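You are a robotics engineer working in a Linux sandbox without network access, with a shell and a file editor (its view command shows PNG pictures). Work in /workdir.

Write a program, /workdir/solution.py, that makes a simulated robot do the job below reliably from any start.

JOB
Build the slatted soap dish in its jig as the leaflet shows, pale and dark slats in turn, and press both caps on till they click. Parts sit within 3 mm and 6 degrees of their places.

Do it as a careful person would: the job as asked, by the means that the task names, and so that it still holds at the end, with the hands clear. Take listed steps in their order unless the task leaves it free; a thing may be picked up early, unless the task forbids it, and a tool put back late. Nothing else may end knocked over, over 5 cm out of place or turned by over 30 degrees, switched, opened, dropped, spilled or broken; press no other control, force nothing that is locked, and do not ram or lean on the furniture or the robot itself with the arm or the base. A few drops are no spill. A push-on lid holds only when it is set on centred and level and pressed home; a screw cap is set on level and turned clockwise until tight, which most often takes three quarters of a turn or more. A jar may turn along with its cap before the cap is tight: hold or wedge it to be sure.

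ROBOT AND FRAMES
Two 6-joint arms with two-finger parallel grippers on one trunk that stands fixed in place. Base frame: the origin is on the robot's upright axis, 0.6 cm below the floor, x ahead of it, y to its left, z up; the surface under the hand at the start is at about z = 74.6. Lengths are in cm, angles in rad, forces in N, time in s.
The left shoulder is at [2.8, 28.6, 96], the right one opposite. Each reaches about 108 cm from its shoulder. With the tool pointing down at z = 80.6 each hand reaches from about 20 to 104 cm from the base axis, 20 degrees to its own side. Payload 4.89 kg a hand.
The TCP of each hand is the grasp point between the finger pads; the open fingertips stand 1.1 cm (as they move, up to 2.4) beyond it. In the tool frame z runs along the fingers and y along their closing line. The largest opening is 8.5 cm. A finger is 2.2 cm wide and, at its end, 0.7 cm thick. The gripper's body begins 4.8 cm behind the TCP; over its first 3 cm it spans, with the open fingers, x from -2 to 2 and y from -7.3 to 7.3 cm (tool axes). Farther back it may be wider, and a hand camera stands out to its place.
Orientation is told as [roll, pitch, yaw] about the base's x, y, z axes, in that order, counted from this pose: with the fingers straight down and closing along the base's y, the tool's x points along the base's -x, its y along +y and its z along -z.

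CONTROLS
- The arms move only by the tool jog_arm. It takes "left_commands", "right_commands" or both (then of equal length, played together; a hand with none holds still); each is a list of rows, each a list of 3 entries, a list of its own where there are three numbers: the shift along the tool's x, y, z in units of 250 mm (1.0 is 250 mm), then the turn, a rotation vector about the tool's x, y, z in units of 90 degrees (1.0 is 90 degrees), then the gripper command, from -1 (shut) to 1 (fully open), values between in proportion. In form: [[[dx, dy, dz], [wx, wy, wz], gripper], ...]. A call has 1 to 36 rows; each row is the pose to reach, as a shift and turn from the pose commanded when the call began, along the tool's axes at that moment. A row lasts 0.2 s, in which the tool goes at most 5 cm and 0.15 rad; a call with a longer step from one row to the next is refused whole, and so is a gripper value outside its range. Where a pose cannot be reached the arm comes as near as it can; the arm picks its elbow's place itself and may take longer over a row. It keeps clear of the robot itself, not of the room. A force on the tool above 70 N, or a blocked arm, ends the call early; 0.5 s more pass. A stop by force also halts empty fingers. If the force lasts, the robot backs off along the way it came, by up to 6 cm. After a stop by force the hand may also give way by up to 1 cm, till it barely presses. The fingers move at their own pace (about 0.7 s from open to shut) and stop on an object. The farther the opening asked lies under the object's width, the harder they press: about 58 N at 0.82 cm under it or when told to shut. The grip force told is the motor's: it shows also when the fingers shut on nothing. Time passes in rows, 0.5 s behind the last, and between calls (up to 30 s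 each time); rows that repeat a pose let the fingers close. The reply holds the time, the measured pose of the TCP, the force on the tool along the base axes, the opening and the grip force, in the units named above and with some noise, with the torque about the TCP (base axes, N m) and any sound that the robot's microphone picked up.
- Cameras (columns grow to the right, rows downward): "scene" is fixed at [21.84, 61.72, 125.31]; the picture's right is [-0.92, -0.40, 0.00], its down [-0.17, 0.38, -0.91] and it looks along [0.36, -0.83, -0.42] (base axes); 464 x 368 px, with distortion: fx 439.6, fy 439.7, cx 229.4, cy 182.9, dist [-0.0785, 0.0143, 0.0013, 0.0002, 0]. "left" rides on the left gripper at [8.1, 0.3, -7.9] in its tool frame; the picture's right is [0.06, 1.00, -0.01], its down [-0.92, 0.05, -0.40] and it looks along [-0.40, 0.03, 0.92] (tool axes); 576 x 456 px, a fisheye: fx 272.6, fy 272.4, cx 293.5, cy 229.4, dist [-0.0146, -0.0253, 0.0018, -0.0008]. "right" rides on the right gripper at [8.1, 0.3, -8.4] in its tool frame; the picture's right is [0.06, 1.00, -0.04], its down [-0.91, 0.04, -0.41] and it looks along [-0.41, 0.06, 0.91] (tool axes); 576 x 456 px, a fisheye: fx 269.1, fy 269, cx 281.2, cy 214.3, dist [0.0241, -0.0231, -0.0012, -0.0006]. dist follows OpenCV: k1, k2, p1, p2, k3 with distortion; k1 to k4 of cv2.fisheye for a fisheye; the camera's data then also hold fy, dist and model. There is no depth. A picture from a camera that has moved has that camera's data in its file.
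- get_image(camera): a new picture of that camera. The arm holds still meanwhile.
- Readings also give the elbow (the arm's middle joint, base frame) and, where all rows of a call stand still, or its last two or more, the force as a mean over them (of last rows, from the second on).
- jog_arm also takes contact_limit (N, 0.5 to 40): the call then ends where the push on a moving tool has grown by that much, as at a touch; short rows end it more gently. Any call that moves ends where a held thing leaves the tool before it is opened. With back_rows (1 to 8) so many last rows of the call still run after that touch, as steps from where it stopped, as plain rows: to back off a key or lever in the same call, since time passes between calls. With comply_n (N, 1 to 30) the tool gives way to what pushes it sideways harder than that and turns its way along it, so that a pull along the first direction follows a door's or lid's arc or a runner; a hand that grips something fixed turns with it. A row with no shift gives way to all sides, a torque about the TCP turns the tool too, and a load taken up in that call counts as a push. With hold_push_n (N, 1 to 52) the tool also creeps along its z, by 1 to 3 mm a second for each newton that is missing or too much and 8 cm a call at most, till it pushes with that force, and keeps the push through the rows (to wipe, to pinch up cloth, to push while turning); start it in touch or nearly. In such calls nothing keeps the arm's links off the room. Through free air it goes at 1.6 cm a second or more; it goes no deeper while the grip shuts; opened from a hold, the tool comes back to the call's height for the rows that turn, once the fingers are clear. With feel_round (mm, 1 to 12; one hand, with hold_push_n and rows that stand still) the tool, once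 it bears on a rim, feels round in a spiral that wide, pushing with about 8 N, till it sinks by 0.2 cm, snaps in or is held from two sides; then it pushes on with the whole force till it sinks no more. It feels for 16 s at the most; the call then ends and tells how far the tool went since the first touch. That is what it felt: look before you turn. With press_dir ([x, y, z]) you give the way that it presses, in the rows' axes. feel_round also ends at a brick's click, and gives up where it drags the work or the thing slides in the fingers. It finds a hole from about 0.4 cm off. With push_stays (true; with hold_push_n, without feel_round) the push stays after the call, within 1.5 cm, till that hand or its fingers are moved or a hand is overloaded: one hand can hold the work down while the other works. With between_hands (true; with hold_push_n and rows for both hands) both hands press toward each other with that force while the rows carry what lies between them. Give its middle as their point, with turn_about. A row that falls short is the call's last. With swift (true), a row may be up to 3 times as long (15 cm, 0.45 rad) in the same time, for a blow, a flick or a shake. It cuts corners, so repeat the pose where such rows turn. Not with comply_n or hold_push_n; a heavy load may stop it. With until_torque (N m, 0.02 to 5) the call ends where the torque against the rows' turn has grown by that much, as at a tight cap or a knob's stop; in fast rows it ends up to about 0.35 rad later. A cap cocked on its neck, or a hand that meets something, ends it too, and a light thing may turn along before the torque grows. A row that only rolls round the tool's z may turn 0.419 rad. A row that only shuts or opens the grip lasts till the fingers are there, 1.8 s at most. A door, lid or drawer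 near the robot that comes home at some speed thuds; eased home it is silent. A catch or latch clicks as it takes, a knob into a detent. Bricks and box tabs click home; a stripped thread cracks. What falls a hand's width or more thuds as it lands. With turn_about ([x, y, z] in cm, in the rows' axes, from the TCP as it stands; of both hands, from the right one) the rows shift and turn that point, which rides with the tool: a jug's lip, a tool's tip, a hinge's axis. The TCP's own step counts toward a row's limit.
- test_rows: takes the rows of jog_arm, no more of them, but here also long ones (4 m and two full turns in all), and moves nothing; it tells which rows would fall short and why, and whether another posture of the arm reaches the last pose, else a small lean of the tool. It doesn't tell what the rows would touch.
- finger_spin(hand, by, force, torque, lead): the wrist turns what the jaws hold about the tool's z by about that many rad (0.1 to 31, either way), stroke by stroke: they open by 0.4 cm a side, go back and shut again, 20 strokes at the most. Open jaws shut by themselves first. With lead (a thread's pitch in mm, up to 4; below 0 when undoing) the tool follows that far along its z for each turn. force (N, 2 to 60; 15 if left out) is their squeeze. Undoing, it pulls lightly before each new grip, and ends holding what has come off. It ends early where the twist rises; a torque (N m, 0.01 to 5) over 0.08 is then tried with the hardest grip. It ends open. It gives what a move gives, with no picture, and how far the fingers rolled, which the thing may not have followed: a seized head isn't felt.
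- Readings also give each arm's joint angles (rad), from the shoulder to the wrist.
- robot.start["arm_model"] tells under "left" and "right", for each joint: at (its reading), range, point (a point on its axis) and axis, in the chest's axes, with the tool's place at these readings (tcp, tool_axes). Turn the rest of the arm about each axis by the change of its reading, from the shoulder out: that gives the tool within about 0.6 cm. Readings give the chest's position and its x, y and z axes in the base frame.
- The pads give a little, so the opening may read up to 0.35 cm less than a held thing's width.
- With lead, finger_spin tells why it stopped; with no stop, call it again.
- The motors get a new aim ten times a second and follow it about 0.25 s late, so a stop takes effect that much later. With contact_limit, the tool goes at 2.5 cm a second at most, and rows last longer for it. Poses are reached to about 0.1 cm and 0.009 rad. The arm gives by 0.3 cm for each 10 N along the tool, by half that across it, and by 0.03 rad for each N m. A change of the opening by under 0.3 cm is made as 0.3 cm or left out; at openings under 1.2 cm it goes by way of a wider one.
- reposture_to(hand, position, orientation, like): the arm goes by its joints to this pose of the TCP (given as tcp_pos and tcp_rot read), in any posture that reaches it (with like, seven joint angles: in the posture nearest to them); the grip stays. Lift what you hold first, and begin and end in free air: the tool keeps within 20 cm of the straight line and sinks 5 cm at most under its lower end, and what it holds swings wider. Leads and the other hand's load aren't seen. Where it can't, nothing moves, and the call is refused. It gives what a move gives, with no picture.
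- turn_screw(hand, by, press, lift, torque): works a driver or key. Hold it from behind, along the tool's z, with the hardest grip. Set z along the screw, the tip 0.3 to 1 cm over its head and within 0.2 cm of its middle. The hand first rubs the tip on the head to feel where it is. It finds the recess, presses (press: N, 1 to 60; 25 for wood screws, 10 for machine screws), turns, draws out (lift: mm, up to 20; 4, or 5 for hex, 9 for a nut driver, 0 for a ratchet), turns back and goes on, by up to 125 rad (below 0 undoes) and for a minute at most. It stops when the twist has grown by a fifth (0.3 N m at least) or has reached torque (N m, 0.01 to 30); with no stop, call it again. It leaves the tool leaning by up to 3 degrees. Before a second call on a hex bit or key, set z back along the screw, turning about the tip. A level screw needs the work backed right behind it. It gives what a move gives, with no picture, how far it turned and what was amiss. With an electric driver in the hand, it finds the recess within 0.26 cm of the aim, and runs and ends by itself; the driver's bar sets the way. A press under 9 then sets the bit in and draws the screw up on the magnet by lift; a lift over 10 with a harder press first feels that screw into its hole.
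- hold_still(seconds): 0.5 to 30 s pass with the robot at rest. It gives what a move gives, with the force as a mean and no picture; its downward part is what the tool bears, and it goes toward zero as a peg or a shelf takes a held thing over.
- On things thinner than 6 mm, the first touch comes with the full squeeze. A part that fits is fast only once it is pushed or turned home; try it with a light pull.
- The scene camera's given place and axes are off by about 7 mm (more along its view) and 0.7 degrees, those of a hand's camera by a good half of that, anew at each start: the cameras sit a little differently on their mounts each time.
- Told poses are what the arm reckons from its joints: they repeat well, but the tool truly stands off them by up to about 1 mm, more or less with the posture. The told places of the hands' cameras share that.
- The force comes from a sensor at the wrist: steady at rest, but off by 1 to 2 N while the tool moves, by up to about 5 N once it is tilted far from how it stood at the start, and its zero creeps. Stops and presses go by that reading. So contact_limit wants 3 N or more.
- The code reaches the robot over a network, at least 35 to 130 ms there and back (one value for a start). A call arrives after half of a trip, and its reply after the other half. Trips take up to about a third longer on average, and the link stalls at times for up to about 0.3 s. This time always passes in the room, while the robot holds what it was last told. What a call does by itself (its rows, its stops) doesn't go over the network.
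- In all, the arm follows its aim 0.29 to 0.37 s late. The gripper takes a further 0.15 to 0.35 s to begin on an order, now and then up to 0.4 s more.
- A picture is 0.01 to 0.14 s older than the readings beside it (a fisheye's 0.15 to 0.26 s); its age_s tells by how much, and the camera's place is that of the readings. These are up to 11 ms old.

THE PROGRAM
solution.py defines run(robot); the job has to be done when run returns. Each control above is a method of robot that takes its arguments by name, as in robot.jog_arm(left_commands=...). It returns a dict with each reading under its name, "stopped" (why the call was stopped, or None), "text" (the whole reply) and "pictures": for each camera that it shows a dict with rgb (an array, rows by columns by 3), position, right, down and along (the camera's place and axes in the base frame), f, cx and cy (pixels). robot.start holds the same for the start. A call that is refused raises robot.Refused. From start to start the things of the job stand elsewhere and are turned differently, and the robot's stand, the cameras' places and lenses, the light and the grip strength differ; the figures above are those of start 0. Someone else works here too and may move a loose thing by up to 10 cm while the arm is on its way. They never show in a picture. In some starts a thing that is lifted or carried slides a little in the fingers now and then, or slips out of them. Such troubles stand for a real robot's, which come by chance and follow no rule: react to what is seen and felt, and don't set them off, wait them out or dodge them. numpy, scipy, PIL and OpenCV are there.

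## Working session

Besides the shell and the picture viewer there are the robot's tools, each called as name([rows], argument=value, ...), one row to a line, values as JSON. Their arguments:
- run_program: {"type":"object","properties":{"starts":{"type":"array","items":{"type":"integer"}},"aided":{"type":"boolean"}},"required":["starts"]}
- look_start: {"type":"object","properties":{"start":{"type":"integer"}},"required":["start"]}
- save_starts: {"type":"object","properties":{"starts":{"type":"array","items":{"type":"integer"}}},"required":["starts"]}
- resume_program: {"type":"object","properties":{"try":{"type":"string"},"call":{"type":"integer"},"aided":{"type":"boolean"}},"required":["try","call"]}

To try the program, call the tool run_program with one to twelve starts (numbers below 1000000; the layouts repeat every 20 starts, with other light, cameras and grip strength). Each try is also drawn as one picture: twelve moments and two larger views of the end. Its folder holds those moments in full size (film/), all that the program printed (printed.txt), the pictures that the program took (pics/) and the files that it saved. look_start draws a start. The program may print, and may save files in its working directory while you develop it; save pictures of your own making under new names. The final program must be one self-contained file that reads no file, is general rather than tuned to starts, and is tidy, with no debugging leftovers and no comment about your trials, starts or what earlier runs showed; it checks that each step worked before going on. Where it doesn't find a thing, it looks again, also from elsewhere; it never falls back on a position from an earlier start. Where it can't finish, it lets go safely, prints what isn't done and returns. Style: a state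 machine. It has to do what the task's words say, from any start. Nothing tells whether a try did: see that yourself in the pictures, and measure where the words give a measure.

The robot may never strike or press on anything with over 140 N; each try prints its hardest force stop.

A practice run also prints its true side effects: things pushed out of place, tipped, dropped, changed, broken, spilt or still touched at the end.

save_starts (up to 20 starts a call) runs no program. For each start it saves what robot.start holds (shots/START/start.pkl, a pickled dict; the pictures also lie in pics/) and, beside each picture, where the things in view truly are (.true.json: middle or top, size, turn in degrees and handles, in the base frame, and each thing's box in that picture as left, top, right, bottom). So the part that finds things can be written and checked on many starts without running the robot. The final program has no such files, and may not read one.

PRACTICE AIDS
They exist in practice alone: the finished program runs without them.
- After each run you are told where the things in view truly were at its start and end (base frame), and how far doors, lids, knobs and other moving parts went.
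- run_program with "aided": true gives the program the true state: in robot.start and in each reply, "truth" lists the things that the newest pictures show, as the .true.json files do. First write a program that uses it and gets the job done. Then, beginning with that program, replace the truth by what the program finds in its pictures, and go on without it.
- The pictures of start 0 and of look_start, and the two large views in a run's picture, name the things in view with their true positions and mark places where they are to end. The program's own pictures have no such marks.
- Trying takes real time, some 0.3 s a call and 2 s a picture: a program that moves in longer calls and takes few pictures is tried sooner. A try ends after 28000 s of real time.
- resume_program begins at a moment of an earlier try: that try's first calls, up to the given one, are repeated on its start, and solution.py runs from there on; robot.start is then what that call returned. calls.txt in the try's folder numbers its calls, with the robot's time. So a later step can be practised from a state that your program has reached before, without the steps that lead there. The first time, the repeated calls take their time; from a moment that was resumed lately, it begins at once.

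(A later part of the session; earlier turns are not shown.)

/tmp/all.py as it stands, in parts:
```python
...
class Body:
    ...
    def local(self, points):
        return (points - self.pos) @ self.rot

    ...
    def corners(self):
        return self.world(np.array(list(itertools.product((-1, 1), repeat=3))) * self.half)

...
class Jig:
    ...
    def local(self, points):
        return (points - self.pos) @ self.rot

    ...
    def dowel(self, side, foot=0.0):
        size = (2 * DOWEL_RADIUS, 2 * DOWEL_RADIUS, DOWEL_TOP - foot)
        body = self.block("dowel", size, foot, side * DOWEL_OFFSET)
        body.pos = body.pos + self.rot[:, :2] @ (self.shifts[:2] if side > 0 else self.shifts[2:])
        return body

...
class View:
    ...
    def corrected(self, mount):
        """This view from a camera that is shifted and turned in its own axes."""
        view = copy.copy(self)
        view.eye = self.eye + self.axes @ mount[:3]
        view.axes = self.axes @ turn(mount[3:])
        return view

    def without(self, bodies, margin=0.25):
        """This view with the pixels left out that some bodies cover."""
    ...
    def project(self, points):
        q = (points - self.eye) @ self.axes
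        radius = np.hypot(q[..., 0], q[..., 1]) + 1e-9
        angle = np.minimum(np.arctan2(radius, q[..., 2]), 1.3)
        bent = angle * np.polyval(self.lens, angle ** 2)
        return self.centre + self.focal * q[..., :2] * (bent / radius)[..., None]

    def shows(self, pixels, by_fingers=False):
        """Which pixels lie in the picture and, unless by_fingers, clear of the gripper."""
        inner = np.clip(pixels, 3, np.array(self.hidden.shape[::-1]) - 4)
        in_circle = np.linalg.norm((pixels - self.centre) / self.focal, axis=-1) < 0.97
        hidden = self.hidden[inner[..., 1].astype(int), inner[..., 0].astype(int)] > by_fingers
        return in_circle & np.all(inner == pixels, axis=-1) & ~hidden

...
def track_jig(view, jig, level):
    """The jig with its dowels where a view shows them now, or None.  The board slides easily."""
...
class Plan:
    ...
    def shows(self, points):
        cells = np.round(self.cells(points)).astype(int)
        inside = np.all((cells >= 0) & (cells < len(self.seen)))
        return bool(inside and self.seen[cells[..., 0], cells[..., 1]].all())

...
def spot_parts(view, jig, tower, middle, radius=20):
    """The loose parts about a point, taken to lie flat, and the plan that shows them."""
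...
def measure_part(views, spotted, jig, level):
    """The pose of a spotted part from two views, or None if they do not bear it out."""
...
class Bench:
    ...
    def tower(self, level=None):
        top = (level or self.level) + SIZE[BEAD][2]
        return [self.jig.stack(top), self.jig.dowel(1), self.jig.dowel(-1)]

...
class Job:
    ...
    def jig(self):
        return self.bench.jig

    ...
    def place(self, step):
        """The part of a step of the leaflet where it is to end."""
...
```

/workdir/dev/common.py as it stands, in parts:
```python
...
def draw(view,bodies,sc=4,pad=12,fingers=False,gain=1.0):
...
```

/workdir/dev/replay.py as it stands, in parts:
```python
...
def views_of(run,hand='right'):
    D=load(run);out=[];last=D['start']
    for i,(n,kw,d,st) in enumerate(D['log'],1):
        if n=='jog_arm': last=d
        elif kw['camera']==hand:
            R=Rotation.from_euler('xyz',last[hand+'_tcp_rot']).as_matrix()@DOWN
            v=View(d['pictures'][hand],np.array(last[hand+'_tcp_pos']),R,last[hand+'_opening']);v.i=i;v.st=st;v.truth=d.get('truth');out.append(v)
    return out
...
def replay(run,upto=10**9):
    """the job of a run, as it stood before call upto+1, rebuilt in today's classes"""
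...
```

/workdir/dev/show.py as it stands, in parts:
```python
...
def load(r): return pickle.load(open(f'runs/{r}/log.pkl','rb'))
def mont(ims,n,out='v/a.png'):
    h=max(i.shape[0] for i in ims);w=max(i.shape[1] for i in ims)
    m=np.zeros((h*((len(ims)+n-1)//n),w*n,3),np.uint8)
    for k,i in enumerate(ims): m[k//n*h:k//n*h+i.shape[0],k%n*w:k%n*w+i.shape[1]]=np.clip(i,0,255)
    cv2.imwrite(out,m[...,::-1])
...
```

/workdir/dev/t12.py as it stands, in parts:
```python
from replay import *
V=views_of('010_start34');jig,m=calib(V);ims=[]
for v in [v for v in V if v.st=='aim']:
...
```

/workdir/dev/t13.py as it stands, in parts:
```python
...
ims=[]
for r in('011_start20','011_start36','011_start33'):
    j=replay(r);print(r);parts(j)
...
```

```bash
cd /workdir; cat src/d_plan.py
```

```text
# ---------------------------------------------------------------- planning

TIP_GAP = 0.08          # between the fingertips and what a part lies on
HEEL, TOE = -0.6, 0.85  # the most that the tool may pitch toward and away from its camera


@functools.lru_cache(maxsize=None)
def gripper_cloud(opening):
    """Points on the hand in the tool's frame, and how far each is to stay from things."""
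    points, margins = [], []
    for number, (low, high) in enumerate(gripper_boxes(opening)):
        spacing, margin = (0.4, 0.06) if number < 4 else (1.1, 0.5)
        x, y = (np.linspace(low[k], high[k], int((high[k] - low[k]) / spacing) + 2) for k in (0, 1))
        face = itertools.product(x, y, high[2:])
        sides = itertools.product(x[[0, len(x) // 2, -1]], y[[0, len(y) // 2, -1]],
                                  np.linspace(low[2], high[2], 3, endpoint=False))
        points += [*face, *sides]
        margins += [margin] * (len(points) - len(margins))
    return np.array(points), np.array(margins)


def clearance(pose, opening, obstacles):
    """How much room the hand has to spare in a pose."""
    points, margins = gripper_cloud(round(opening, 1))
    points = pose.pos + points @ pose.rot.T
    return min((float(np.min(body.distance(points) - margins)) for body in obstacles), default=9.0)


def elbow_room(part, obstacles):
    """For a few points along a part, how far off the nearest obstacle is."""
    points = part.world(np.outer([-1, -0.5, 0, 0.5, 1], [part.half[0] - part.half[1], 0, 0]))
    return np.min([body.distance(points) for body in obstacles], axis=0)


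@dataclass(eq=False)
class Grasp:
    """A way to take a part.  If it cannot be threaded from that hold, it is to be set down
    with the tool at the lean given as release."""
    cost: float
    hand: Hand
    part: Body
    pose: Pose
    width: float
    opening: float
    release: tuple
    direct: bool


@dataclass(eq=False)
class Shove:
    """A push with the shut fingers, from a pose by a shift."""
    cost: float
    hand: Hand
    part: Body
    pose: Pose
    shift: np.ndarray


def holds_on_round(part):
    """Yields (cost, frame, lean, slide, righted lean or None) for a bead or a cap.  The tool
    leans in the frame, and the fingertips' middle is slid along its x."""
    axis = part.rot[:, 2]
    if abs(axis[2]) < 0.5:      # on its side: pitch the tool till the top is up
        for top in (1,) if part.kind == CAP else (1, -1):
            yield 4.0, turn_z(bearing(-top * axis)), (0, HEEL), 0.3, (0, TOE)
            yield 4.3, turn_z(bearing(top * axis)), (0, TOE), -0.3, (0, HEEL)
        return
    for frame in map(turn_z, np.radians(np.arange(0, 360, 15))):
        if axis[2] < 0:         # upside down: lay it on its side first
            yield 6.0, frame, (0, HEEL), 0.0, (0, TOE)
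            continue
        for slide in (0.0, 0.55, -0.55):
            yield abs(slide), frame, (0, 0), slide, None
        for pitch in (-0.3, 0.3, -0.55, 0.55):
            yield 2 * abs(pitch), frame, (0, pitch), -pitch, None


def holds_on_slat(part):
    """The same for a slat."""
    along = part.rot[:, 0]
    for end in (1, -1):
        if part.tilt > 1.2:     # on its edge: roll the tool till it topples
            for slide, roll in itertools.product((0.0, 3.0, -3.0), (0.6, -0.6)):
                yield 4.0 + 0.1 * abs(slide), turn_z(bearing(end * along)), (0, 0), slide, (roll, 0)
            continue
        for slide, roll, pitch in itertools.product((0, 0.7, -0.7, 2, -2, 3.2, -3.2, 4.4, -4.4),
                                                    (0, 0.12, -0.12, 0.25, -0.25),
                                                    (0, -0.2, 0.2, -0.4, 0.4)):
            cost = 0.6 * abs(slide) + 6 * abs(roll) + 3 * abs(pitch)
            yield cost, part.rot * [end, end, 1], (roll, pitch), slide, None


class Bench:
    """What is known of the jig, the stack on it and the loose parts, and plans among them."""

    def __init__(self, jig, builder):
        self.jig, self.builder = jig, builder
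        self.level = BASE_TOP
        self.parts = []
        self.mishaps = []       # places where an attempt came to nothing

    @property
    def travel_z(self):
        return self.jig.height(DOWEL_TOP) + 5.0

    @property
    def thread_yaw(self):
        return self.jig.yaw + np.pi / 2

    def tower(self, level=None):
        top = (level or self.level) + SIZE[BEAD][2]
        return [self.jig.stack(top), self.jig.dowel(1), self.jig.dowel(-1)]

    def fixtures(self, level=None):
        return [self.jig.frame(), self.jig.leaflet(), *self.tower(level)]

    def obstacles(self, part, level=None):
        """What a hand at a part has to keep off."""
        bodies = [body for body in self.fixtures(level) if body.distance(part.pos) < 25]
        if part.pos[2] - part.extent(UP) < self.jig.height(-0.3):
            bodies.append(self.jig.board())
        return bodies + [other for other in self.parts
                         if other is not part and other.distance(part.pos) < part.half[0] + 8]

    def take_in(self, view, middle):
        """Brings the list of loose parts up to date with what a view shows."""
        found, plan = spot_parts(view, self.jig, self.tower(), middle)
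        known = []
        for part in self.parts:
            twins = [other for other in found if other.is_round == part.is_round
                     and apart(other.pos, part.pos) < (1.0 if part.is_round else 1.6)]
            if not plan.shows(part.corners()) or any(alike(part, twin) for twin in twins):
                known.append(part)
                found = [other for other in found if other not in twins]
        for part in found:
            doubled = any(not other.is_round and other.distance(part.pos) < 0.3 for other in known)
            if part.is_round or not doubled:
                known.append(part)
        self.parts = known

    def forget(self, part):
        self.parts = [other for other in self.parts if other is not part]

    def can_visit(self, hand, pose):
        return hand.reaches(pose) and hand.reaches(pose.at(self.travel_z))

    def viewpoint(self, hand, eye, yaw):
        """A pose with the camera at eye, or as near as may be and looking toward what is below."""
        out = unit((eye - hand.shoulder) * [1, 1, 0])
        height = eye[2] - self.jig.pos[2]
        turns = [(0, Pose(eye, bearing(out) + wrap(yaw - bearing(out))))]
        turns += [(back, Pose(eye, bearing(out), (0, min(0, 0.2 - np.arctan(back / height)))))
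                  for back in range(0, 28, 2)]
        for back, pose in turns:
            pose = pose.shifted(-back * out - pose.rot @ CAMERA)
            pose = pose.at(max(pose.pos[2], self.travel_z))
            if hand.reaches(pose) and clearance(pose, WIDE_OPEN, [self.jig.leaflet()]) > 0.5:
                return pose
        return None

    def plan_grasp(self, hand, part, level=None):
        """The cheapest way for a hand to take a part, or None."""
        obstacles, best = self.obstacles(part, level), None
        holds = holds_on_round(part) if part.is_round else holds_on_slat(part)
        for cost, frame, lean, slide, righted in sorted(holds, key=lambda hold: hold[0]):
            direct = hand is self.builder and not righted and not any(lean) and abs(slide) < 1
            cost += 0 if direct else 3
            if best and cost > best.cost:
                continue
            leant = turn([*lean, 0.0])
            rot = frame @ leant @ DOWN
            pose = Pose.of(part.pos, rot, bearing(part.pos - hand.shoulder))
            cost += 0.08 * abs(pose.yaw - self.thread_yaw) if direct else 0.08 * abs(pose.yaw)
            width, depth = 2 * part.extent(frame[:, 1]), part.extent(frame[:, 2])
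            for spare, lift in itertools.product((0.9, 0.5), (0.0, 0.35)):
                opening = width + spare
                corner = np.abs(leant[2, :2]) @ (1.1, opening / 2 + 0.72)
                low = -depth if part.is_round or not righted else 0.0
                tips = frame @ [slide, 0.0, low + TIP_GAP + corner + lift]
                trial = pose.shifted(tips - fingertip(width) * rot[:, 2])
                if lift and any(lean) or not self.can_visit(hand, trial):
                    continue
                room = clearance(trial, opening, obstacles)
                total = cost + (0.9 - spare) + 4 * lift + 4 * max(0.0, 0.5 - room)
                if room > 0 and (best is None or total < best.cost):
                    release = righted or (lean[0] / 2, lean[1])
                    best = Grasp(total, hand, part, trial, width, opening, release, direct)
                if room > 0.5:
                    break
        return best

    def plan_shove(self, hand, part):
        """The push that leaves a part with the most room about it, or None."""
        obstacles, best = self.obstacles(part), None
        fixed = [self.jig.frame()] + [body for body in obstacles if body.kind not in SIZE]
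        count = 12 if part.is_round else 4
        floor = part.pos[2] - part.extent(UP)
        for k, swivel, lean in itertools.product(range(count), np.arange(4) * np.pi / 2,
                                                 ((0, 0), (0, -0.5), (0, 0.5))):
            heading = bearing(part.rot[:, 0]) + 2 * np.pi * k / count
            way = turn_z(heading)[:, 0]
            moved = replace(part, pos=part.pos + 3.5 * way)
            pan = bearing(part.pos - hand.shoulder)
            pose = Pose(part.pos, pan + wrap(heading + swivel - pan), lean)
            tips = part.pos - way * (part.extent(way) + 1.6)
            tips[2] = floor + 0.25 + 1.1 * abs(np.sin(lean[1]))
            pose = replace(pose, pos=tips - fingertip(0) * pose.rot[:, 2])
            stops = [pose.shifted(length * way) for length in (0, 2, 4)]
            cost = 14 - np.minimum(elbow_room(moved, obstacles), 4).mean() + 0.1 * abs(pose.yaw)
            cost += abs(lean[1]) + 0.1 * apart(moved.pos, self.builder.shoulder)
            if (best and cost > best.cost or elbow_room(moved, fixed).min() < part.half[1] - 0.2
                    or not all(self.can_visit(hand, stop) for stop in stops)):
                continue
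            if clearance(pose, 0, obstacles) > 0 and all(clearance(s, 0, fixed) > 0 for s in stops):
                best = Shove(cost, hand, part, pose, 4 * way)
        return best

    def plan_rest(self, hand, held, lean):
        """The pose in which a hand lays what it holds on a free spot of the board, or None."""
        obstacles, options = self.fixtures() + self.parts, []
        for x, y in itertools.product(np.arange(-12, 12.1, 2), np.arange(-34, 34.1, 2)):
            spot = self.jig.world([x, y, 0.0])
            if any(apart(spot, place) < 4 for place in self.mishaps):
                continue
            for swivel in (0.0, 0.8, -0.8, 1.6, -1.6):
                cost = apart(spot, hand.pose.pos) + 0.3 * np.hypot(x, y) + 5 * abs(swivel)
                options.append((cost, spot, hand.aim.yaw + swivel))
        board = self.jig.board()
        for _, spot, yaw in sorted(options, key=lambda option: option[0]):
            pose = Pose(spot, yaw, lean)
            part = pose.carried(held)
            pose = pose.shifted(spot + part.extent(UP) * UP - part.pos)
            part = pose.carried(held)
            beyond = Pose(spot + 3 * unit(spot - self.builder.shoulder)).at(self.travel_z)
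            if (np.all(np.abs(board.local(part.corners())[:, :2]) < board.half[:2] - 1)
                    and elbow_room(part, obstacles).min() > 3.6
                    and elbow_room(part, self.tower()).min() > 8.5
                    and self.builder.reaches(beyond) and self.can_visit(hand, pose)
                    and clearance(pose, 3.5, obstacles) > 0.3):
                return pose
        return None

    def cheapest(self, planner, hands, parts):
        plans = [planner(hand, part) for part in parts for hand in hands]
        return min(filter(None, plans), key=self.price, default=None)

    def failures(self, part):
        return sum(apart(part.pos, place) < 2 for place in self.mishaps)

    def price(self, plan):
        """Parts by the jig go first, while the stack is low; those for the other hand go last."""
        away = self.jig.stack(self.level).distance(plan.part.pos)
        return (plan.cost + 3 * self.failures(plan.part) + 0.3 * min(away, 7) + 0.02 * away
                + 2 * (plan.hand is not self.builder))

    def in_the_way(self, part, kind):
        """Whether a part lies on the jig, or would be hard to take after the coming step."""
        room = elbow_room(part, [self.jig.frame()]).min()
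        if room < 1.5 and part.pos[2] > self.jig.height(1.1):
            return True
        if room > 8 or kind not in SLATS:
            return False
        now = self.plan_grasp(self.builder, part)
        later = self.plan_grasp(self.builder, part, self.level + SIZE[BEAD][2] + SIZE[kind][2])
        return not now or not later or later.cost > now.cost + 1.5

    def next_move(self, hands, kind):
        """The grasp or shove that leads on toward a part of a kind, or None."""
        wanted = [part for part in self.parts if part.kind == kind]
        urgent = [part for part in self.parts if self.failures(part) < 3 and self.in_the_way(part, kind)]
        urgent = [part for part in urgent if part.kind != kind] or urgent
        for parts in (urgent, wanted):
            neighbours = [other for other in self.parts if other not in parts
                          and any(elbow_room(other, [part]).min() < 3 for part in parts)]
            move = self.cheapest(self.plan_grasp, hands, parts)
            if move is None or self.price(move) > 16:
                move = (self.cheapest(self.plan_grasp, hands, neighbours)
                        or self.cheapest(self.plan_shove, hands, parts) or move)
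            if move:
                return move
        return None
```

```bash
cd /workdir; cat src/e_job.py
```

```text
# ---------------------------------------------------------------- the job

TABLE_Z = 74.6          # as the task tells it; only the first looks rest on it
MOST_SETBACKS = 14      # for one step of the leaflet
MOST_PRESS = 58.0

# Places of the TCP from which the jig is sought.
LOOKOUTS = [(62, -18, 105), (62, 12, 105), (62, -45, 105), (45, -18, 105), (80, -25, 103)]

# From here, beside the dowels' tips, both are in view while a part is held.
SIGHTING = (-5.0, 4.5, 5.0)
RETRY_OFFSETS = np.array([(0, 0, 0), (0, 0, 0), (0, 1, 0), (0, -1, 0), (1, 0, 0), (-1, 0, 0)]) * 0.16

# Calibration poses: the TCP from the middle between the dowels' tips, yaw and lean.
CALIBRATION = [((0, 4, 3.2), -1.57, (0, 0)), ((0, -4, 3.2), 0, (0, 0)),
               ((-2, 5, 7), 0, (-0.45, 0)), ((-2, -5, 7), 0, (0.45, 0)), ((0, 0, 7), 2.5, (0, 0)),
               ((0, -4, 3.2), 1.57, (0, 0)), ((0, 4, 3.2), 1.57, (0, 0)), (SIGHTING, 1.57, (0, 0))]

# Places in the jig's frame that are looked at for parts, with the tool's yaw: first the board,
# then the jig's far side and the table about the board.
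SEARCHES = [[(-8, 0, 0), (-8, 27, 0), (8, 27, 0), (8, 0, 0), (8, -27, 0), (-8, -27, 0)],
            [(2, -8, 1.57), (2, 8, -1.57), (8, 40, 0), (-12, 40, 0), (-22, 15, 0), (-22, -15, 0),
             (-12, -42, 0), (8, -42, 0)]]


class State(Enum):
    FIND_JIG = auto()
    CALIBRATE = auto()
    SEARCH = auto()
    CHOOSE = auto()
    INSPECT = auto()
    SHOVE = auto()
    GRASP = auto()
    SET_DOWN = auto()
    AIM = auto()
    THREAD = auto()
    SEAT = auto()
    PRESS = auto()
    CHECK = auto()
    RECOVER = auto()
    FINISH = auto()
    END = auto()


class Job:
    """The state machine.  Each state is the method of its name and returns the next state."""

    def __init__(self, robot):
        self.robot = robot
        self.right, self.left = Hand(robot, "right"), Hand(robot, "left")
        self.hand = self.right      # the hand at work; the other one is parked
        self.bench = None
        self.jig_views = []
        self.step = 0               # of the leaflet
        self.plan = None            # the grasp or shove under way
        self.held = None            # the part in the fingers, in the tool's frame
        self.setbacks = self.searches = self.moves = self.misses = 0
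        self.faults = []

    def run(self):
        state = State.FIND_JIG
        while state is not State.END:
            try:
                state = getattr(self, state.name.lower())()
            except (Setback, self.robot.Refused) as trouble:
                print(f"step {self.step + 1}, {state.name}: {trouble}")
                self.setbacks += 1
                state = State.RECOVER if self.bench and self.setbacks < MOST_SETBACKS else State.FINISH

    # ------------------------------------------------------------ helpers

    @property
    def jig(self):
        return self.bench.jig

    @property
    def kind(self):
        return LEAFLET[self.step][0]

    def place(self, step):
        """The part of a step of the leaflet where it is to end."""
        kind, side = LEAFLET[step]
        level = BASE_TOP + sum(SIZE[k][2] for k, s in LEAFLET[:step - (side < 0)] if s >= 0)
        ends = [self.jig.dowel(side or end).pos for end in (1, -1)]
        yaw = self.bench.thread_yaw if side else bearing(ends[0] - ends[1])
        pos = [*np.mean(ends, axis=0)[:2], self.jig.height(level + SIZE[kind][2] / 2)]
        return self.jig.part(kind, pos, turn_z(yaw))

    def rise(self):
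        if self.hand.aim.pos[2] < self.bench.travel_z - 0.3:
            self.hand.move(self.hand.aim.at(self.bench.travel_z), step=3.0)

    def travel(self, pose):
        """Goes to a pose by way of a height that clears the dowels."""
        hand, z = self.hand, self.bench.travel_z
        corners = [end.at(z) for end in (hand.aim, pose) if end.pos[2] < z - 0.3]
        hand.move(*corners, pose, step=3.0 if self.held else 4.5)

    def park(self, hand):
        parked = Pose(np.array(PARKED[hand.name]))
        if np.linalg.norm(hand.aim.pos - parked.pos) > 1:
            hand.move(parked)

    def work_with(self, hand):
        if hand is not self.hand:
            self.rise()
            self.park(self.hand)
            self.hand = hand
        hand.grip = WIDE_OPEN
        if hand.mount is None:
            self.calibrate_helper()

    def calibrate_helper(self):
        """Calibrates the left hand's camera on the jig, which is known by now."""
        hand, views = self.hand, []
        out = unit((self.jig.pos - hand.shoulder) * [1, 1, 0])
        for aside, height in ((9, 26), (-9, 26), (0, 22)):
            eye = self.jig.pos - 8 * out + aside * np.cross(UP, out) + height * UP
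            poses = (self.bench.viewpoint(hand, eye - back * out, bearing(out)) for back in (0, 8, 16))
            pose = next(filter(None, poses), None)
            if pose:
                self.travel(pose)
                views.append(hand.picture())
        _, mount, support = fit_jig(views, self.jig, known=True)
        hand.mount = mount if support > 0.5 else np.zeros(6)

    def look_from(self, eye, yaw):
        pose = self.bench.viewpoint(self.hand, eye, yaw)
        if pose is None:
            return None
        self.travel(pose)
        return self.hand.look()

    def check_hold(self):
        if self.hand.opening < self.plan.width - 0.45:
            raise Setback(f"the {self.plan.part.kind} is not in the fingers")

    def let_go(self, opening):
        self.hand.set_fingers(opening)
        self.held = None
        self.rise()

    def touch_top(self, part, aside=0.0):
        """Sets the shut fingers on a part in its place.  Returns how much too high it is."""
        hand = self.hand
        top = Pose(part.world([aside, 0.0, part.half[2] + fingertip(0)]), self.bench.thread_yaw)
        hand.grip = 0.0
        self.travel(top.at(self.bench.travel_z))
        hand.set_fingers(0.0)
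        hand.align(top.at(self.bench.travel_z - 0.7))
        if not hand.lower(top.pos[2] + 0.7, 0.4):
            hand.lower(top.pos[2] - 1.0, 0.15)
        return hand.pose.pos[2] - top.pos[2]

    # ------------------------------------------------------------ states

    def find_jig(self):
        hand = self.hand
        self.park(self.left)
        for lookout in LOOKOUTS:
            hand.move(Pose(np.array(lookout, float), 0.0, (0.0, -0.15)))
            views = [hand.picture()]
            top = TABLE_Z + BOARD_SIZE[2] + JIG_SIZE[2]
            found = spot_jig(views[0], top)
            if found is None:
                continue
            bench = Bench(found, hand)
            for eye in ((-12, -14, 32), (-12, 14, 32), (-5, 0, 28)):
                pose = bench.viewpoint(hand, found.world(eye), found.yaw)
                if pose:
                    hand.move(pose)
                    views.append(hand.picture())
            guesses = [spot_jig(views[-1], top + rise) for rise in (-1.5, -0.3, 0.9)]
            fits = [fit_jig(views, guess) for guess in guesses if guess]
            jig, _, support = max(fits, key=lambda fit: fit[2], default=(None, None, 0.0))
            if support > 0.55:
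                self.bench, self.jig_views = Bench(jig, hand), views
                return State.CALIBRATE
        self.faults.append("the jig was not found")
        return State.FINISH

    def calibrate(self):
        hand, jig, views = self.hand, self.jig, list(self.jig_views)
        for offset, yaw, lean in CALIBRATION:
            pose = Pose(jig.world(offset) + DOWEL_TOP * jig.scale * UP, jig.yaw + yaw, lean)
            if hand.reaches(pose):
                hand.move(pose)
                views.append(hand.picture())
        jig, mount, support = fit_jig(views, jig)
        if support < 0.55:
            raise Setback("the pictures of the jig do not agree")
        self.bench.jig, hand.mount = jig, mount
        print(f"jig at {jig.pos.round(2)}, scale {jig.scale:.3f}")
        return State.SEARCH

    def search(self):
        if self.searches == 2 * len(SEARCHES):
            self.faults.append(f"no {self.kind} was found that could be taken")
            return State.FINISH
        self.work_with(self.right)
        for x, y, yaw in SEARCHES[self.searches % len(SEARCHES)]:
            view = self.look_from(self.jig.world([x - 3, y, 29]), self.jig.yaw + yaw)
            if view:
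                self.bench.take_in(view, self.jig.world([x, y, 0]))
        self.searches += 1
        return State.CHOOSE

    def choose(self):
        self.moves += 1
        if self.moves > 3 * MOST_SETBACKS:
            return State.FINISH
        self.plan = self.bench.next_move((self.right, self.left), self.kind)
        return State.INSPECT if self.plan else State.SEARCH

    def inspect(self):
        """Measures the chosen part and its neighbours from two sides, and plans anew."""
        bench, chosen = self.bench, self.plan.part
        self.work_with(self.plan.hand)
        x, y, _ = self.jig.local(chosen.pos)
        away = self.jig.rot @ unit(np.array([x, y - np.clip(y, -4, 4), 0.0]))
        middle = np.array([*chosen.pos[:2], bench.travel_z - CAMERA[2]])
        if apart(chosen.pos, self.jig.pos) < 14:
            middle, aside = middle + 3 * away, np.cross(UP, away)
        else:
            forward, aside = turn_z(self.plan.pose.yaw).T[:2]
            middle = middle - 7 * forward
        eyes = sorted((middle + 6 * aside, middle - 6 * aside), key=lambda e: apart(e, self.hand.pose.pos))
        views = [self.look_from(eye, self.plan.pose.yaw) for eye in eyes]
        if None in views:
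            bench.mishaps.append(chosen.pos)
            raise Setback(f"the {chosen.kind} cannot be looked at")
        bench.forget(chosen)
        bench.take_in(views[-1], chosen.pos)
        measured = []
        for part in [part for part in bench.parts if part.distance(chosen.pos) < chosen.half[0] + 4]:
            fitted = measure_part(views, part, self.jig, bench.level)
            if fitted or apart(part.pos, chosen.pos) < 1.5:
                bench.forget(part)
            if fitted:
                measured.append(fitted)
        bench.parts += measured
        self.plan = bench.next_move((self.right, self.left), self.kind)
        bench.mishaps.append(chosen.pos)
        if self.plan is None or self.plan.part not in measured or self.plan.hand is not self.hand:
            return State.CHOOSE
        return State.GRASP if isinstance(self.plan, Grasp) else State.SHOVE

    def shove(self):
        hand, start = self.hand, self.plan.pose
        hand.grip = 0.0
        self.travel(start.at(self.bench.travel_z))
        hand.set_fingers(0.0)
        hand.move(start.shifted(3 * UP))
        if hand.lower(start.pos[2], 0.3) and hand.pose.pos[2] > start.pos[2] + 0.4:
            raise Setback("the fingers came down on something")
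        hand.jog(hand.aim.path_to(hand.aim.shifted(self.plan.shift), 0.3), contact_limit=8)
        hand.move(hand.aim.shifted(-0.1 * self.plan.shift))
        self.rise()
        self.plan.part.pos = self.plan.part.pos + (hand.pose.pos - start.pos) * [1, 1, 0]
        return State.INSPECT

    def grasp(self):
        hand, grasp = self.hand, self.plan
        hand.grip = grasp.opening
        self.travel(grasp.pose.at(self.bench.travel_z))
        hand.move(grasp.pose.shifted(4 * UP))
        part, support = fit_part([hand.look()], grasp.part, (0.15, 0.15, 0.01), 0.005)
        if support < 0.3:
            raise Setback(f"the {part.kind} is no longer where it was")
        pose = grasp.pose.shifted(part.pos - grasp.part.pos)
        hand.align(pose.shifted(1.8 * UP))
        hand.align(pose.shifted(1.5 * UP))
        if hand.lower(pose.pos[2] - 0.3, 0.15):
            if hand.pose.pos[2] > pose.pos[2] + 0.35:
                raise Setback("the fingers came down on something")
            if part.tilt < 0.05:
                part.pos[2] += hand.pose.pos[2] + TIP_GAP - pose.pos[2]
            hand.move(hand.aim.shifted(TIP_GAP * UP))
        self.held = hand.pose.holding(part)
        self.held.pos[1] = 0.0
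        if grasp.direct:
            self.held.rot = DOWN
        hand.set_fingers(0.0)
        self.check_hold()
        if hand.opening > grasp.width + 0.3:
            self.let_go(grasp.opening)
            raise Setback(f"the fingers hold more than the {part.kind}")
        self.bench.forget(grasp.part)
        return State.AIM if grasp.direct and part.kind == self.kind else State.SET_DOWN

    def set_down(self):
        hand, held = self.hand, self.held
        pose = self.bench.plan_rest(hand, held, self.plan.release)
        if pose is None:
            pose = self.plan.pose
        self.travel(pose.shifted(3 * UP))
        self.check_hold()
        hand.lower(pose.pos[2] - 0.5, 0.25, 3)
        self.bench.parts.append(self.jig.laid(held.kind, pose.carried(held).pos, pose.yaw))
        self.let_go(self.plan.width + 1.2)
        return State.CHOOSE

    def aim(self):
        """Measures, from beside the jig, the part in the fingers and the dowels' tips."""
        hand, bench = self.hand, self.bench
        self.travel(Pose(self.jig.world(SIGHTING), bench.thread_yaw).at(bench.travel_z))
        self.check_hold()
        view = hand.look()
        part = measure_held(view, hand.pose.carried(self.held))
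        if part is None:
            return State.SET_DOWN
        self.held = hand.pose.holding(part)
        jig = track_jig(view.without([part]), self.jig, bench.level + SIZE[BEAD][2])
        if jig is None:
            view = self.look_from(self.jig.world([0, -2, 36]), bench.thread_yaw)
            found = view and spot_jig(view.without([hand.pose.carried(self.held)]), self.jig.height(JIG_SIZE[2]))
            if found:
                bench.jig = Jig([*found.pos[:2], self.jig.pos[2]], found.yaw, self.jig.scale)
            raise Setback("the dowels are not where they were")
        bench.jig = jig
        return State.THREAD

    def thread(self):
        """Sets the part over the dowel's tip; a light push lets the chamfers centre it."""
        hand, held, place = self.hand, self.held, self.place(self.step)
        rot = place.rot @ held.rot.T
        tip = np.array([*place.pos[:2], self.jig.height(DOWEL_TOP) + place.half[2]])
        tip += self.jig.rot @ RETRY_OFFSETS[self.misses % len(RETRY_OFFSETS)]
        entry = Pose.of(tip - rot @ held.pos, rot, self.bench.thread_yaw)
        hand.clicked = False
        hand.move(entry.at(self.bench.travel_z), entry.shifted(1.2 * UP), step=2.0)
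        hand.align(entry.shifted(0.8 * UP))
        hand.align(entry.shifted(0.4 * UP))
        for limit in (3, 7):
            if hand.pose.pos[2] > entry.pos[2] - 0.58:
                hand.lower(entry.pos[2] - 0.9, 0.12, limit)
                self.check_hold()
        if hand.pose.pos[2] > entry.pos[2] - 0.43:
            self.misses += 1
            raise Setback(f"the {self.kind} did not go on")
        return State.SEAT

    def seat(self):
        """Slides the part down as far as the dowel lets the palm go, and lets go of it."""
        hand, place = self.hand, self.place(self.step)
        above = hand.pose.carried(self.held).pos[2] - place.pos[2]
        if self.kind != CAP:
            hand.lower(hand.aim.pos[2] - above - 0.4, 0.35)
        above = hand.pose.carried(self.held).pos[2] - place.pos[2]
        felt_home = abs(above) < 0.3 and hand.opening > self.plan.width - 0.45
        self.let_go(self.plan.width + 1.0)
        return State.CHECK if self.kind == BEAD or self.kind != CAP and felt_home else State.PRESS

    def press(self):
        """Presses a cap on till it clicks, or nudges a slat down that may have stuck."""
        hand, place = self.hand, self.place(self.step)
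        unloaded = hand.push
        above = self.touch_top(place)
        while -0.35 < above < 8:
            enough = 15.0 if hand.clicked or self.kind != CAP else MOST_PRESS
            if hand.push - unloaded > enough or hand.jog([hand.aim.shifted(-0.15 * UP)] * 2):
                break
            above = hand.pose.pos[2] - fingertip(0) - place.pos[2] - place.half[2]
        self.rise()
        if above > 0.35:
            self.faults.append(f"the {self.kind} of step {self.step + 1} does not go down")
            return State.FINISH
        if above < -0.35:
            raise Setback(f"the {self.kind} is not in its place")
        if self.kind == CAP and not hand.clicked:
            self.faults.append(f"the cap of step {self.step + 1} was not heard to click")
        return State.CHECK

    def check(self):
        """Looks whether the part is in its place, and goes on to the next step if it is."""
        place = self.place(self.step)
        self.hand.grip = WIDE_OPEN
        side = LEAFLET[self.step][1]
        for x, y in ((-9, 4 * side - 3), (-13, 6 * side + 3)):
            view = self.look_from(self.jig.world([x, y, 23]), self.bench.thread_yaw - 0.8)
            if view and shows_part(view, place):
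                break
        else:
            raise Setback(f"the {self.kind} is not seen in its place")
        print(f"step {self.step + 1}: {self.kind} in place")
        if side == 0:
            self.bench.level += SIZE[BEAD][2] + SIZE[self.kind][2]
        self.step += 1
        self.setbacks = self.searches = self.moves = self.misses = 0
        self.bench.mishaps.clear()
        return State.CHOOSE if self.step < len(LEAFLET) else State.FINISH

    def recover(self):
        """Gets clear after a setback and finds out where to go on."""
        hand = self.hand
        if self.right.mount is None:
            self.rise()
            return State.FIND_JIG
        if self.held and hand.opening > self.plan.width - 0.45:
            self.rise()
            threading = self.plan.direct and self.held.kind == self.kind and self.setbacks % 3
            return State.AIM if threading else State.SET_DOWN
        if self.held:
            self.let_go(self.plan.width + 1.0)
        self.rise()
        self.searches = 0
        return State.SEARCH

    def finish(self):
        try:
            if self.held:
                self.set_down()
            if self.bench:
                self.rise()
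            self.hand.grip = WIDE_OPEN
            self.park(self.hand)
        except (Setback, self.robot.Refused) as trouble:
            self.faults.append(f"the hand could not be drawn clear: {trouble}")
        if self.step < len(LEAFLET):
            self.faults.append("still to go on: " + ", ".join(kind for kind, _ in LEAFLET[self.step:]))
        print("Not done: " + "; ".join(self.faults) if self.faults else "The soap dish is built.")
        return State.END


def run(robot):
    Job(robot).run()
```

```bash
cd /workdir; cat dev/tail.py dev/replay.py dev/common.py dev/tr.sh dev/build.sh; ls; ls dev; ls tries 2>/dev/null | tail -20
```

```text
# ---- dev harness (not part of the final program)
import pickle as _pk, traceback as _tb, time as _tm
_K={'spacer bead':BEAD,'dowel cap':CAP,'pale slat':PALE,'dark slat':DARK}
np.set_printoptions(precision=2,suppress=True,linewidth=200)
class _Spy:
    def __init__(s,r): s.r=r;s.start=r.start;s.Refused=r.Refused;s.log=[];s.truth=[];s.lines=[];s.clock=0;s.state=''
    def __getattr__(s,n):
        def f(**kw):
            if _HOOK: kw=_HOOK(s,n,kw) or kw
            d=getattr(s.r,n)(**kw);s.log.append((n,kw,d,s.state))
            if d.get('truth') and n=='get_image': s.truth=d['truth']
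            s.clock=d.get('clock',s.clock)
            if n=='jog_arm' and (d['stopped'] and 'as much as' not in d['stopped'] or d.get('heard') or 'feel_round' in kw):
                s.lines.append(f"      #{len(s.log)} {d['stopped']} heard={d.get('heard')} {'feel' if 'feel_round' in kw else ''}")
            return d
        return f
_HOOK=None
def _wrap(job,spy,name):
    f=getattr(job,name)
    def g():
        spy.state=name;t0=_tm.process_time();n0=len(spy.log);r=None
        try:
            r=f();return r
        except Setback as e:
            r=e;raise
        finally:
            m=f"#{n0+1} t{spy.clock:.0f} s{job.step+1} {name}->{getattr(r,'name',r)} {_tm.process_time()-t0:.1f}s"
            p=job.plan;h=job.hand
            def near(b):
                c=[t for t in spy.truth if _K.get(t['name'])==b.kind]
                if not c: return ''
                t=min(c,key=lambda t:np.linalg.norm(b.pos-t['centre']))
                return f" err{(b.pos-t['centre'])@h.pose.rot} tilt {np.degrees(b.tilt):.0f}/{t['tilt']}"
            if name in('choose','inspect') and p: m+=f" {type(p).__name__} {p.hand.name} {p.part.kind} {job.jig.local(p.part.pos)} c{p.cost:.1f} yaw{p.pose.yaw:.1f} lean{np.array(p.pose.lean)} dir={getattr(p,'direct','')}"
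            if name=='inspect' and p: m+=near(p.part)
            if name in('grasp','aim') and job.held: m+=f" held{job.held.pos} op{h.opening}"
            if name=='aim' and job.held: m+=near(h.pose.carried(job.held))
            if name in('aim','calibrate'): m+=f" jig{job.jig.pos[:2]} {job.jig.shifts} {[t['centre'][:2] for t in spy.truth if 'dowelled' in t['name']]}"
            if name=='search': m+=' '+str({k:sum(q.kind==k for q in job.bench.parts) for k in SIZE})
            if name in('thread','seat','press'): m+=' '+' '.join(f"{d[h.name+'_tcp_pos'][2]-job.jig.pos[2]:.2f}/{d[h.name+'_wrist_force'][2]:.0f}{'*' if d['stopped'] else ''}" for n,k,d,_ in spy.log[n0:] if n=='jog_arm')
            spy.lines.append(m)
    setattr(job,name,g)
def run(robot):
    spy=_Spy(robot);job=Job(spy);spy.job=job
    for st in State:
        if st is not State.END: _wrap(job,spy,st.name.lower())
    try: job.run()
    except Exception: print(_tb.format_exc())
    finally:
        open('trace.txt','w').write('\n'.join(spy.lines)+'\n')
        _pk.dump(dict(start=robot.start,log=spy.log),open('log.pkl','wb'))
from common import *
def views_of(run,hand='right'):
    D=load(run);out=[];last=D['start']
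    for i,(n,kw,d,st) in enumerate(D['log'],1):
        if n=='jog_arm': last=d
        elif kw['camera']==hand:
            R=Rotation.from_euler('xyz',last[hand+'_tcp_rot']).as_matrix()@DOWN
            v=View(d['pictures'][hand],np.array(last[hand+'_tcp_pos']),R,last[hand+'_opening']);v.i=i;v.st=st;v.truth=d.get('truth');out.append(v)
    return out
def calib(V):
    C=[v for v in V if v.st in('find_jig','calibrate')]
    j=fit_jig(C[:4],spot_jig(C[3],76.0))[0]
    j,m,s=fit_jig(C,j);return j,m
class Stop(BaseException): pass
def replay(run,upto=10**9):
    """the job of a run, as it stood before call upto+1, rebuilt in today's classes"""
    import types,io,contextlib
    D=load(run);src=open(f'runs/{run}/solution.py').read().split('# ---- dev harness')[0]
    M=types.ModuleType('old');sys.modules['old']=M;exec(src,M.__dict__)
    class Fake:
        start=D['start'];i=0
        class Refused(Exception): pass
        def nxt(s,**kw):
            if s.i>=min(upto,len(D['log'])): raise Stop
            s.i+=1;return D['log'][s.i-1][2]
        jog_arm=get_image=nxt
    job=M.Job(Fake())
    try:
        with contextlib.redirect_stdout(io.StringIO()): job.run()
    except Stop: pass
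    job.robot=job.right.robot=job.left.robot=None
    import common
    class U(pickle.Unpickler):
        def find_class(s,m,n): return getattr(common,n) if m=='old' else super().find_class(m,n)
    return U(io.BytesIO(pickle.dumps(job))).load()
def parts(job):
    for p in job.bench.parts: print('  ',p.kind,p.pos.round(1),job.jig.local(p.pos).round(1),round(np.degrees(bearing(p.rot[:,0]))),round(np.degrees(p.tilt)))
import sys,time,glob;sys.path.insert(0,'dev')
from show import *
open('/tmp/all.py','w').write(''.join(open(f).read() for f in sorted(glob.glob('src/*.py'))))
exec(compile(open('/tmp/all.py').read(),'/tmp/all.py','exec'),sys.modules[__name__].__dict__)
np.set_printoptions(precision=3,suppress=True,linewidth=200)
K={'spacer bead':BEAD,'dowel cap':CAP,'pale slat':PALE,'dark slat':DARK}
def mkview(sh):
    return View(sh['pic'],sh['p'],sh['R'],sh['open'])
def draw(view,bodies,sc=4,pad=12,fingers=False,gain=1.0):
    px,n,seen,_=trace(bodies,view,fingers)
    lo=np.maximum(px.min(0).astype(int)-pad,0);hi=px.max(0).astype(int)+pad
    im=up(view.rgb[lo[1]:hi[1],lo[0]:hi[0]]*gain,sc).clip(0,255).astype(np.uint8).copy()
    for p,m in zip(px[seen],n[seen]):
        q=(p-lo+0.5)*sc-0.5
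        cv2.circle(im,tuple(np.round(q*16).astype(int)),14,(255,0,255),-1,cv2.LINE_AA,4)
    return im
#!/bin/bash
# tr.sh run regex
grep -E "$2" /workdir/runs/$1/trace.txt | sed -E 's/Grasp right //; s/lean\[ ?-?0\. +-?0\. *\] dir=True//; s/ t[0-9]+ / /; s/ [0-9.]+s( |$)/ /; s/ +/ /g; s/; the commanded pose is now the measured one//' | cut -c1-${3:-190}
#!/bin/bash
cd /workdir; cat src/*.py > solution.py
for f in "$@"; do cat dev/$f.py >> solution.py; done
python -c "import ast;ast.parse(open('solution.py').read())" && wc -l solution.py
dev
lay.py
pics
runs
shots
solution.py
src
start0
summ.py
summ.txt
v
aided1.py
build.sh
cal.pkl
cal7.pkl
cam0.py
cmp.py
collect.py
common.py
lib0.py
lib1.py
mont.py
replay.py
show.py
t1.py
t10.py
t11.py
t12.py
t13.py
t2.py
t3.py
t4.py
t5.py
t6.py
t7.py
t8.py
t9.py
tail.py
tr.sh
```

```bash
cd /workdir; cat dev/show.py; cat > dev/t14.py <<'EOF'
from replay import *
ims=[]
for run,calls in (('011_start20',(275,277)),('011_start36',(317,319))):
    job=replay(run,calls[0]-2)
    V=[v.corrected(job.right.mount) for v in views_of(run) if v.i in calls]
    ch=job.plan.part;print(run,ch.kind,job.jig.local(ch.pos),[job.jig.local(v.eye) for v in V])
    for v in V:
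        f,plan=spot_parts(v,job.jig,job.bench.tower(),ch.pos)
        print([(p.kind,job.jig.local(p.pos).round(1)) for p in f], v.shows(v.project(ch.corners())))
        im=v.rgb.clip(0,255).astype(np.uint8).copy();im[v.hidden>0]//=2
        for q in v.project(ch.corners()): cv2.circle(im,tuple(q.astype(int)),2,(255,0,255))
        ims.append(im)
    print(measure_part(V,ch,job.jig,job.bench.level))
Image.fromarray(np.vstack([np.hstack(ims[:2]),np.hstack(ims[2:])])).save('v/a.png')
EOF
python dev/t14.py
```

```text
import pickle,sys,numpy as np,cv2
def load(r): return pickle.load(open(f'runs/{r}/log.pkl','rb'))
def mont(ims,n,out='v/a.png'):
    h=max(i.shape[0] for i in ims);w=max(i.shape[1] for i in ims)
    m=np.zeros((h*((len(ims)+n-1)//n),w*n,3),np.uint8)
    for k,i in enumerate(ims): m[k//n*h:k//n*h+i.shape[0],k%n*w:k%n*w+i.shape[1]]=np.clip(i,0,255)
    cv2.imwrite(out,m[...,::-1])
def up(i,s): return cv2.resize(np.asarray(i),None,fx=s,fy=s,interpolation=cv2.INTER_CUBIC)
011_start20 pale slat [  6.396 -11.411   0.489] [array([  3.371, -17.628,  22.684]), array([12.394, -9.757, 22.643])]
[('bead', array([-4. ,  2.7,  0.4])), ('cap', array([13.9,  3.2,  0.7])), ('pale slat', array([  6.5, -11.3,   0.5]))] [ True  True  True  True  True  True  True  True]
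[('cap', array([13.9,  3.1,  0.7]))] [False False False False  True  True  True  True]
Body(kind='pale slat', pos=array([ 70.968, -32.725,  75.804]), rot=array([[ 0.525, -0.851, -0.005],
       [ 0.851,  0.525, -0.009],
       [ 0.01 ,  0.   ,  1.   ]]), half=array([5.38 , 0.978, 0.489]))
011_start36 pale slat [-10.681   5.451   0.466] [array([-14.588,   0.215,  22.729]), array([-12.975,  12.136,  22.749])]
[('pale slat', array([-10.7,   5.4,   0.5]))] [ True  True  True  True  True  True  True  True]
[] [ True  True  True  True False False False False]
Body(kind='pale slat', pos=array([72.494, -9.023, 75.298]), rot=array([[ 0.275,  0.961,  0.   ],
       [-0.961,  0.275, -0.001],
       [-0.001,  0.   ,  1.   ]]), half=array([5.126, 0.932, 0.466]))Traceback (most recent call last):
  File "/workdir/dev/t14.py", line 14, in <module>
    Image.fromarray(np.vstack([np.hstack(ims[:2]),np.hstack(ims[2:])])).save('v/a.png')
    ^^^^^
NameError: name 'Image' is not defined
```

```bash
cd /workdir; dev/tr.sh 011_start21 ' s12 ' 170 | head -20; cat > dev/t15.py <<'EOF'
from replay import *
D=load('011_start21')
print(np.array(D['start']['arm_model']['right']['range']))
n=0
for i,(nm,kw,d,st) in enumerate(D['log'],1):
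    if nm=='jog_arm' and ('short' in d['text'] or 'reach' in d['text']):
        n+=1
        if n in(1,2,4,7): print(i,st,d['right_tcp_pos'],d['right_tcp_rot'],d['right_joint angles'],[l for l in d['text'].split('\n') if 'short' in l or 'reach' in l])
print(n)
EOF
python dev/t15.py
```

```text
#396 s12 check->CHOOSE 
#398 s12 choose->INSPECT dark slat [5.21 6.32 0.36] c6.3 yaw-0.9 lean[0. 0.18] dir=False
#398 s12 inspect->GRASP dark slat [5.19 6.32 0.43] c6.3 yaw-0.9 lean[0. 0.39] dir=False err[ 0.01 -0.03 0.06] tilt 1/0
#402 s12 grasp->the right hand does not get to its pose 
#405 s12 recover->SEARCH 
#405 s12 search->CHOOSE {'bead': 0, 'pale slat': 0, 'dark slat': 1, 'cap': 1}
#417 s12 choose->INSPECT dark slat [5.19 6.32 0.43] c6.3 yaw-0.9 lean[0. 0.39] dir=False
#417 s12 inspect->GRASP dark slat [5.21 6.29 0.3 ] c6.3 yaw-0.9 lean[0. 0.39] dir=False err[ 0.02 -0.07 0.19] tilt 1/0
#421 s12 grasp->the right hand does not get to its pose 
#424 s12 recover->SEARCH 
#424 s12 search->CHOOSE {'bead': 0, 'pale slat': 0, 'dark slat': 1, 'cap': 1}
#436 s12 choose->INSPECT dark slat [5.21 6.29 0.3 ] c6.3 yaw-0.9 lean[0. 0.39] dir=False
#436 s12 inspect->GRASP dark slat [5.22 6.31 0.29] c6.2 yaw-0.9 lean[0. 0.39] dir=False err[ 0. -0.06 0.2 ] tilt 1/0
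#440 s12 grasp->the right hand does not get to its pose 
#443 s12 recover->SEARCH 
#443 s12 search->CHOOSE {'bead': 0, 'pale slat': 0, 'dark slat': 1, 'cap': 1}
#455 s12 choose->INSPECT Shove right dark slat [5.22 6.31 0.29] c19.3 yaw0.6 lean[0 0] dir=
#455 s12 inspect->SHOVE Shove right dark slat [5.19 6.3 0.41] c19.3 yaw0.6 lean[0 0] dir= err[ 0.03 -0.05 0.08] tilt 5/0
#459 s12 shove->INSPECT 
#466 s12 inspect->GRASP dark slat [7.27 3.46 0.49] c4.1 yaw-0.9 lean[0. 0.19] dir=False err[0. 0.01 0.01] tilt 1/0
[[-2.967  2.967]
 [-1.658  1.955]
 [ 0.     0.   ]
 [ 0.035  2.862]
 [-1.152  4.765]
 [-2.967  2.967]
 [-3.054  3.054]]
402 grasp [87.51, -5.92, 88.57] [0.004, 0.075, 0.003] [0.26, 1.34, 0.0, 0.033, 1.302, 1.548, 0.255] ['right hand out of reach, approached as far as the arm can: row 5 (row 5: joint 3 at its end (1 is at the shoulder); short by 0.3 cm and 0.052 rad)']
403 grasp [87.28, -6.69, 88.55] [0.006, 0.103, -0.097] [0.248, 1.333, 0.0, 0.044, 1.283, 1.531, 0.342] ['right hand out of reach, approached as far as the arm can: row 2 (row 2: joint 3 at its end (1 is at the shoulder); short by 0.7 cm and 0.105 rad)']
421 grasp [87.59, -5.47, 88.63] [-0.002, 0.059, 0.056] [0.267, 1.309, 0.0, 0.099, 1.351, 1.559, 0.211] ['right hand out of reach, approached as far as the arm can: row 5 (row 5: joint 3 at its end (1 is at the shoulder); short by 0.7 cm and 0.105 rad)']
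440 grasp [87.65, -5.51, 88.56] [0.007, 0.061, 0.049] [0.265, 1.318, 0.0, 0.082, 1.342, 1.552, 0.216] ['right hand out of reach, approached as far as the arm can: row 5 (row 5: joint 3 at its end (1 is at the shoulder); short by 0.7 cm and 0.105 rad)']
9
```

```bash
cd /workdir; cat > dev/t16.py <<'EOF'
from replay import *
import common
for run in ('011_start24','011_start21','011_start22','010_start34'):
    V=views_of(run)
    job=replay(run)
    A=[v.corrected(job.right.mount) for v in V if v.st=='aim']
    old=common.fit_edges;sup=[]
    def fe(*a):
        r=old(*a);sup.append(round(r[1],2));return r
    common.fit_edges=fe
    v=A[-1]
    for cover in ([],[job.place(12)]):
        sup.clear();j=track_jig(v.without(cover),job.jig,10.1);print(run,v.i,sup,j and j.shifts)
    common.fit_edges=old
    globals().setdefault('ims',[]).append(draw(v,[job.jig.dowel(1,9.4),job.jig.dowel(-1,9.4)],3,25))
mont(ims,4)
EOF
python dev/t16.py
```

```text
011_start24 435 [1.0, 0.3] [ 0.085  0.064 -0.008  0.005]
011_start24 435 [1.0, 0.31] [ 0.     0.    -0.008  0.005]
011_start21 561 [0.99, 0.35] [0.036 0.033 0.007 0.   ]
011_start21 561 [0.99, 0.39] [0.    0.    0.007 0.   ]
011_start22 401 [0.98, 0.4] [ 0.098  0.084  0.032 -0.021]
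011_start22 401 [0.98, 0.56] [ 0.     0.     0.032 -0.021]
010_start34 383 [0.99, 0.0] None
010_start34 383 [0.99, 0.0] None
```

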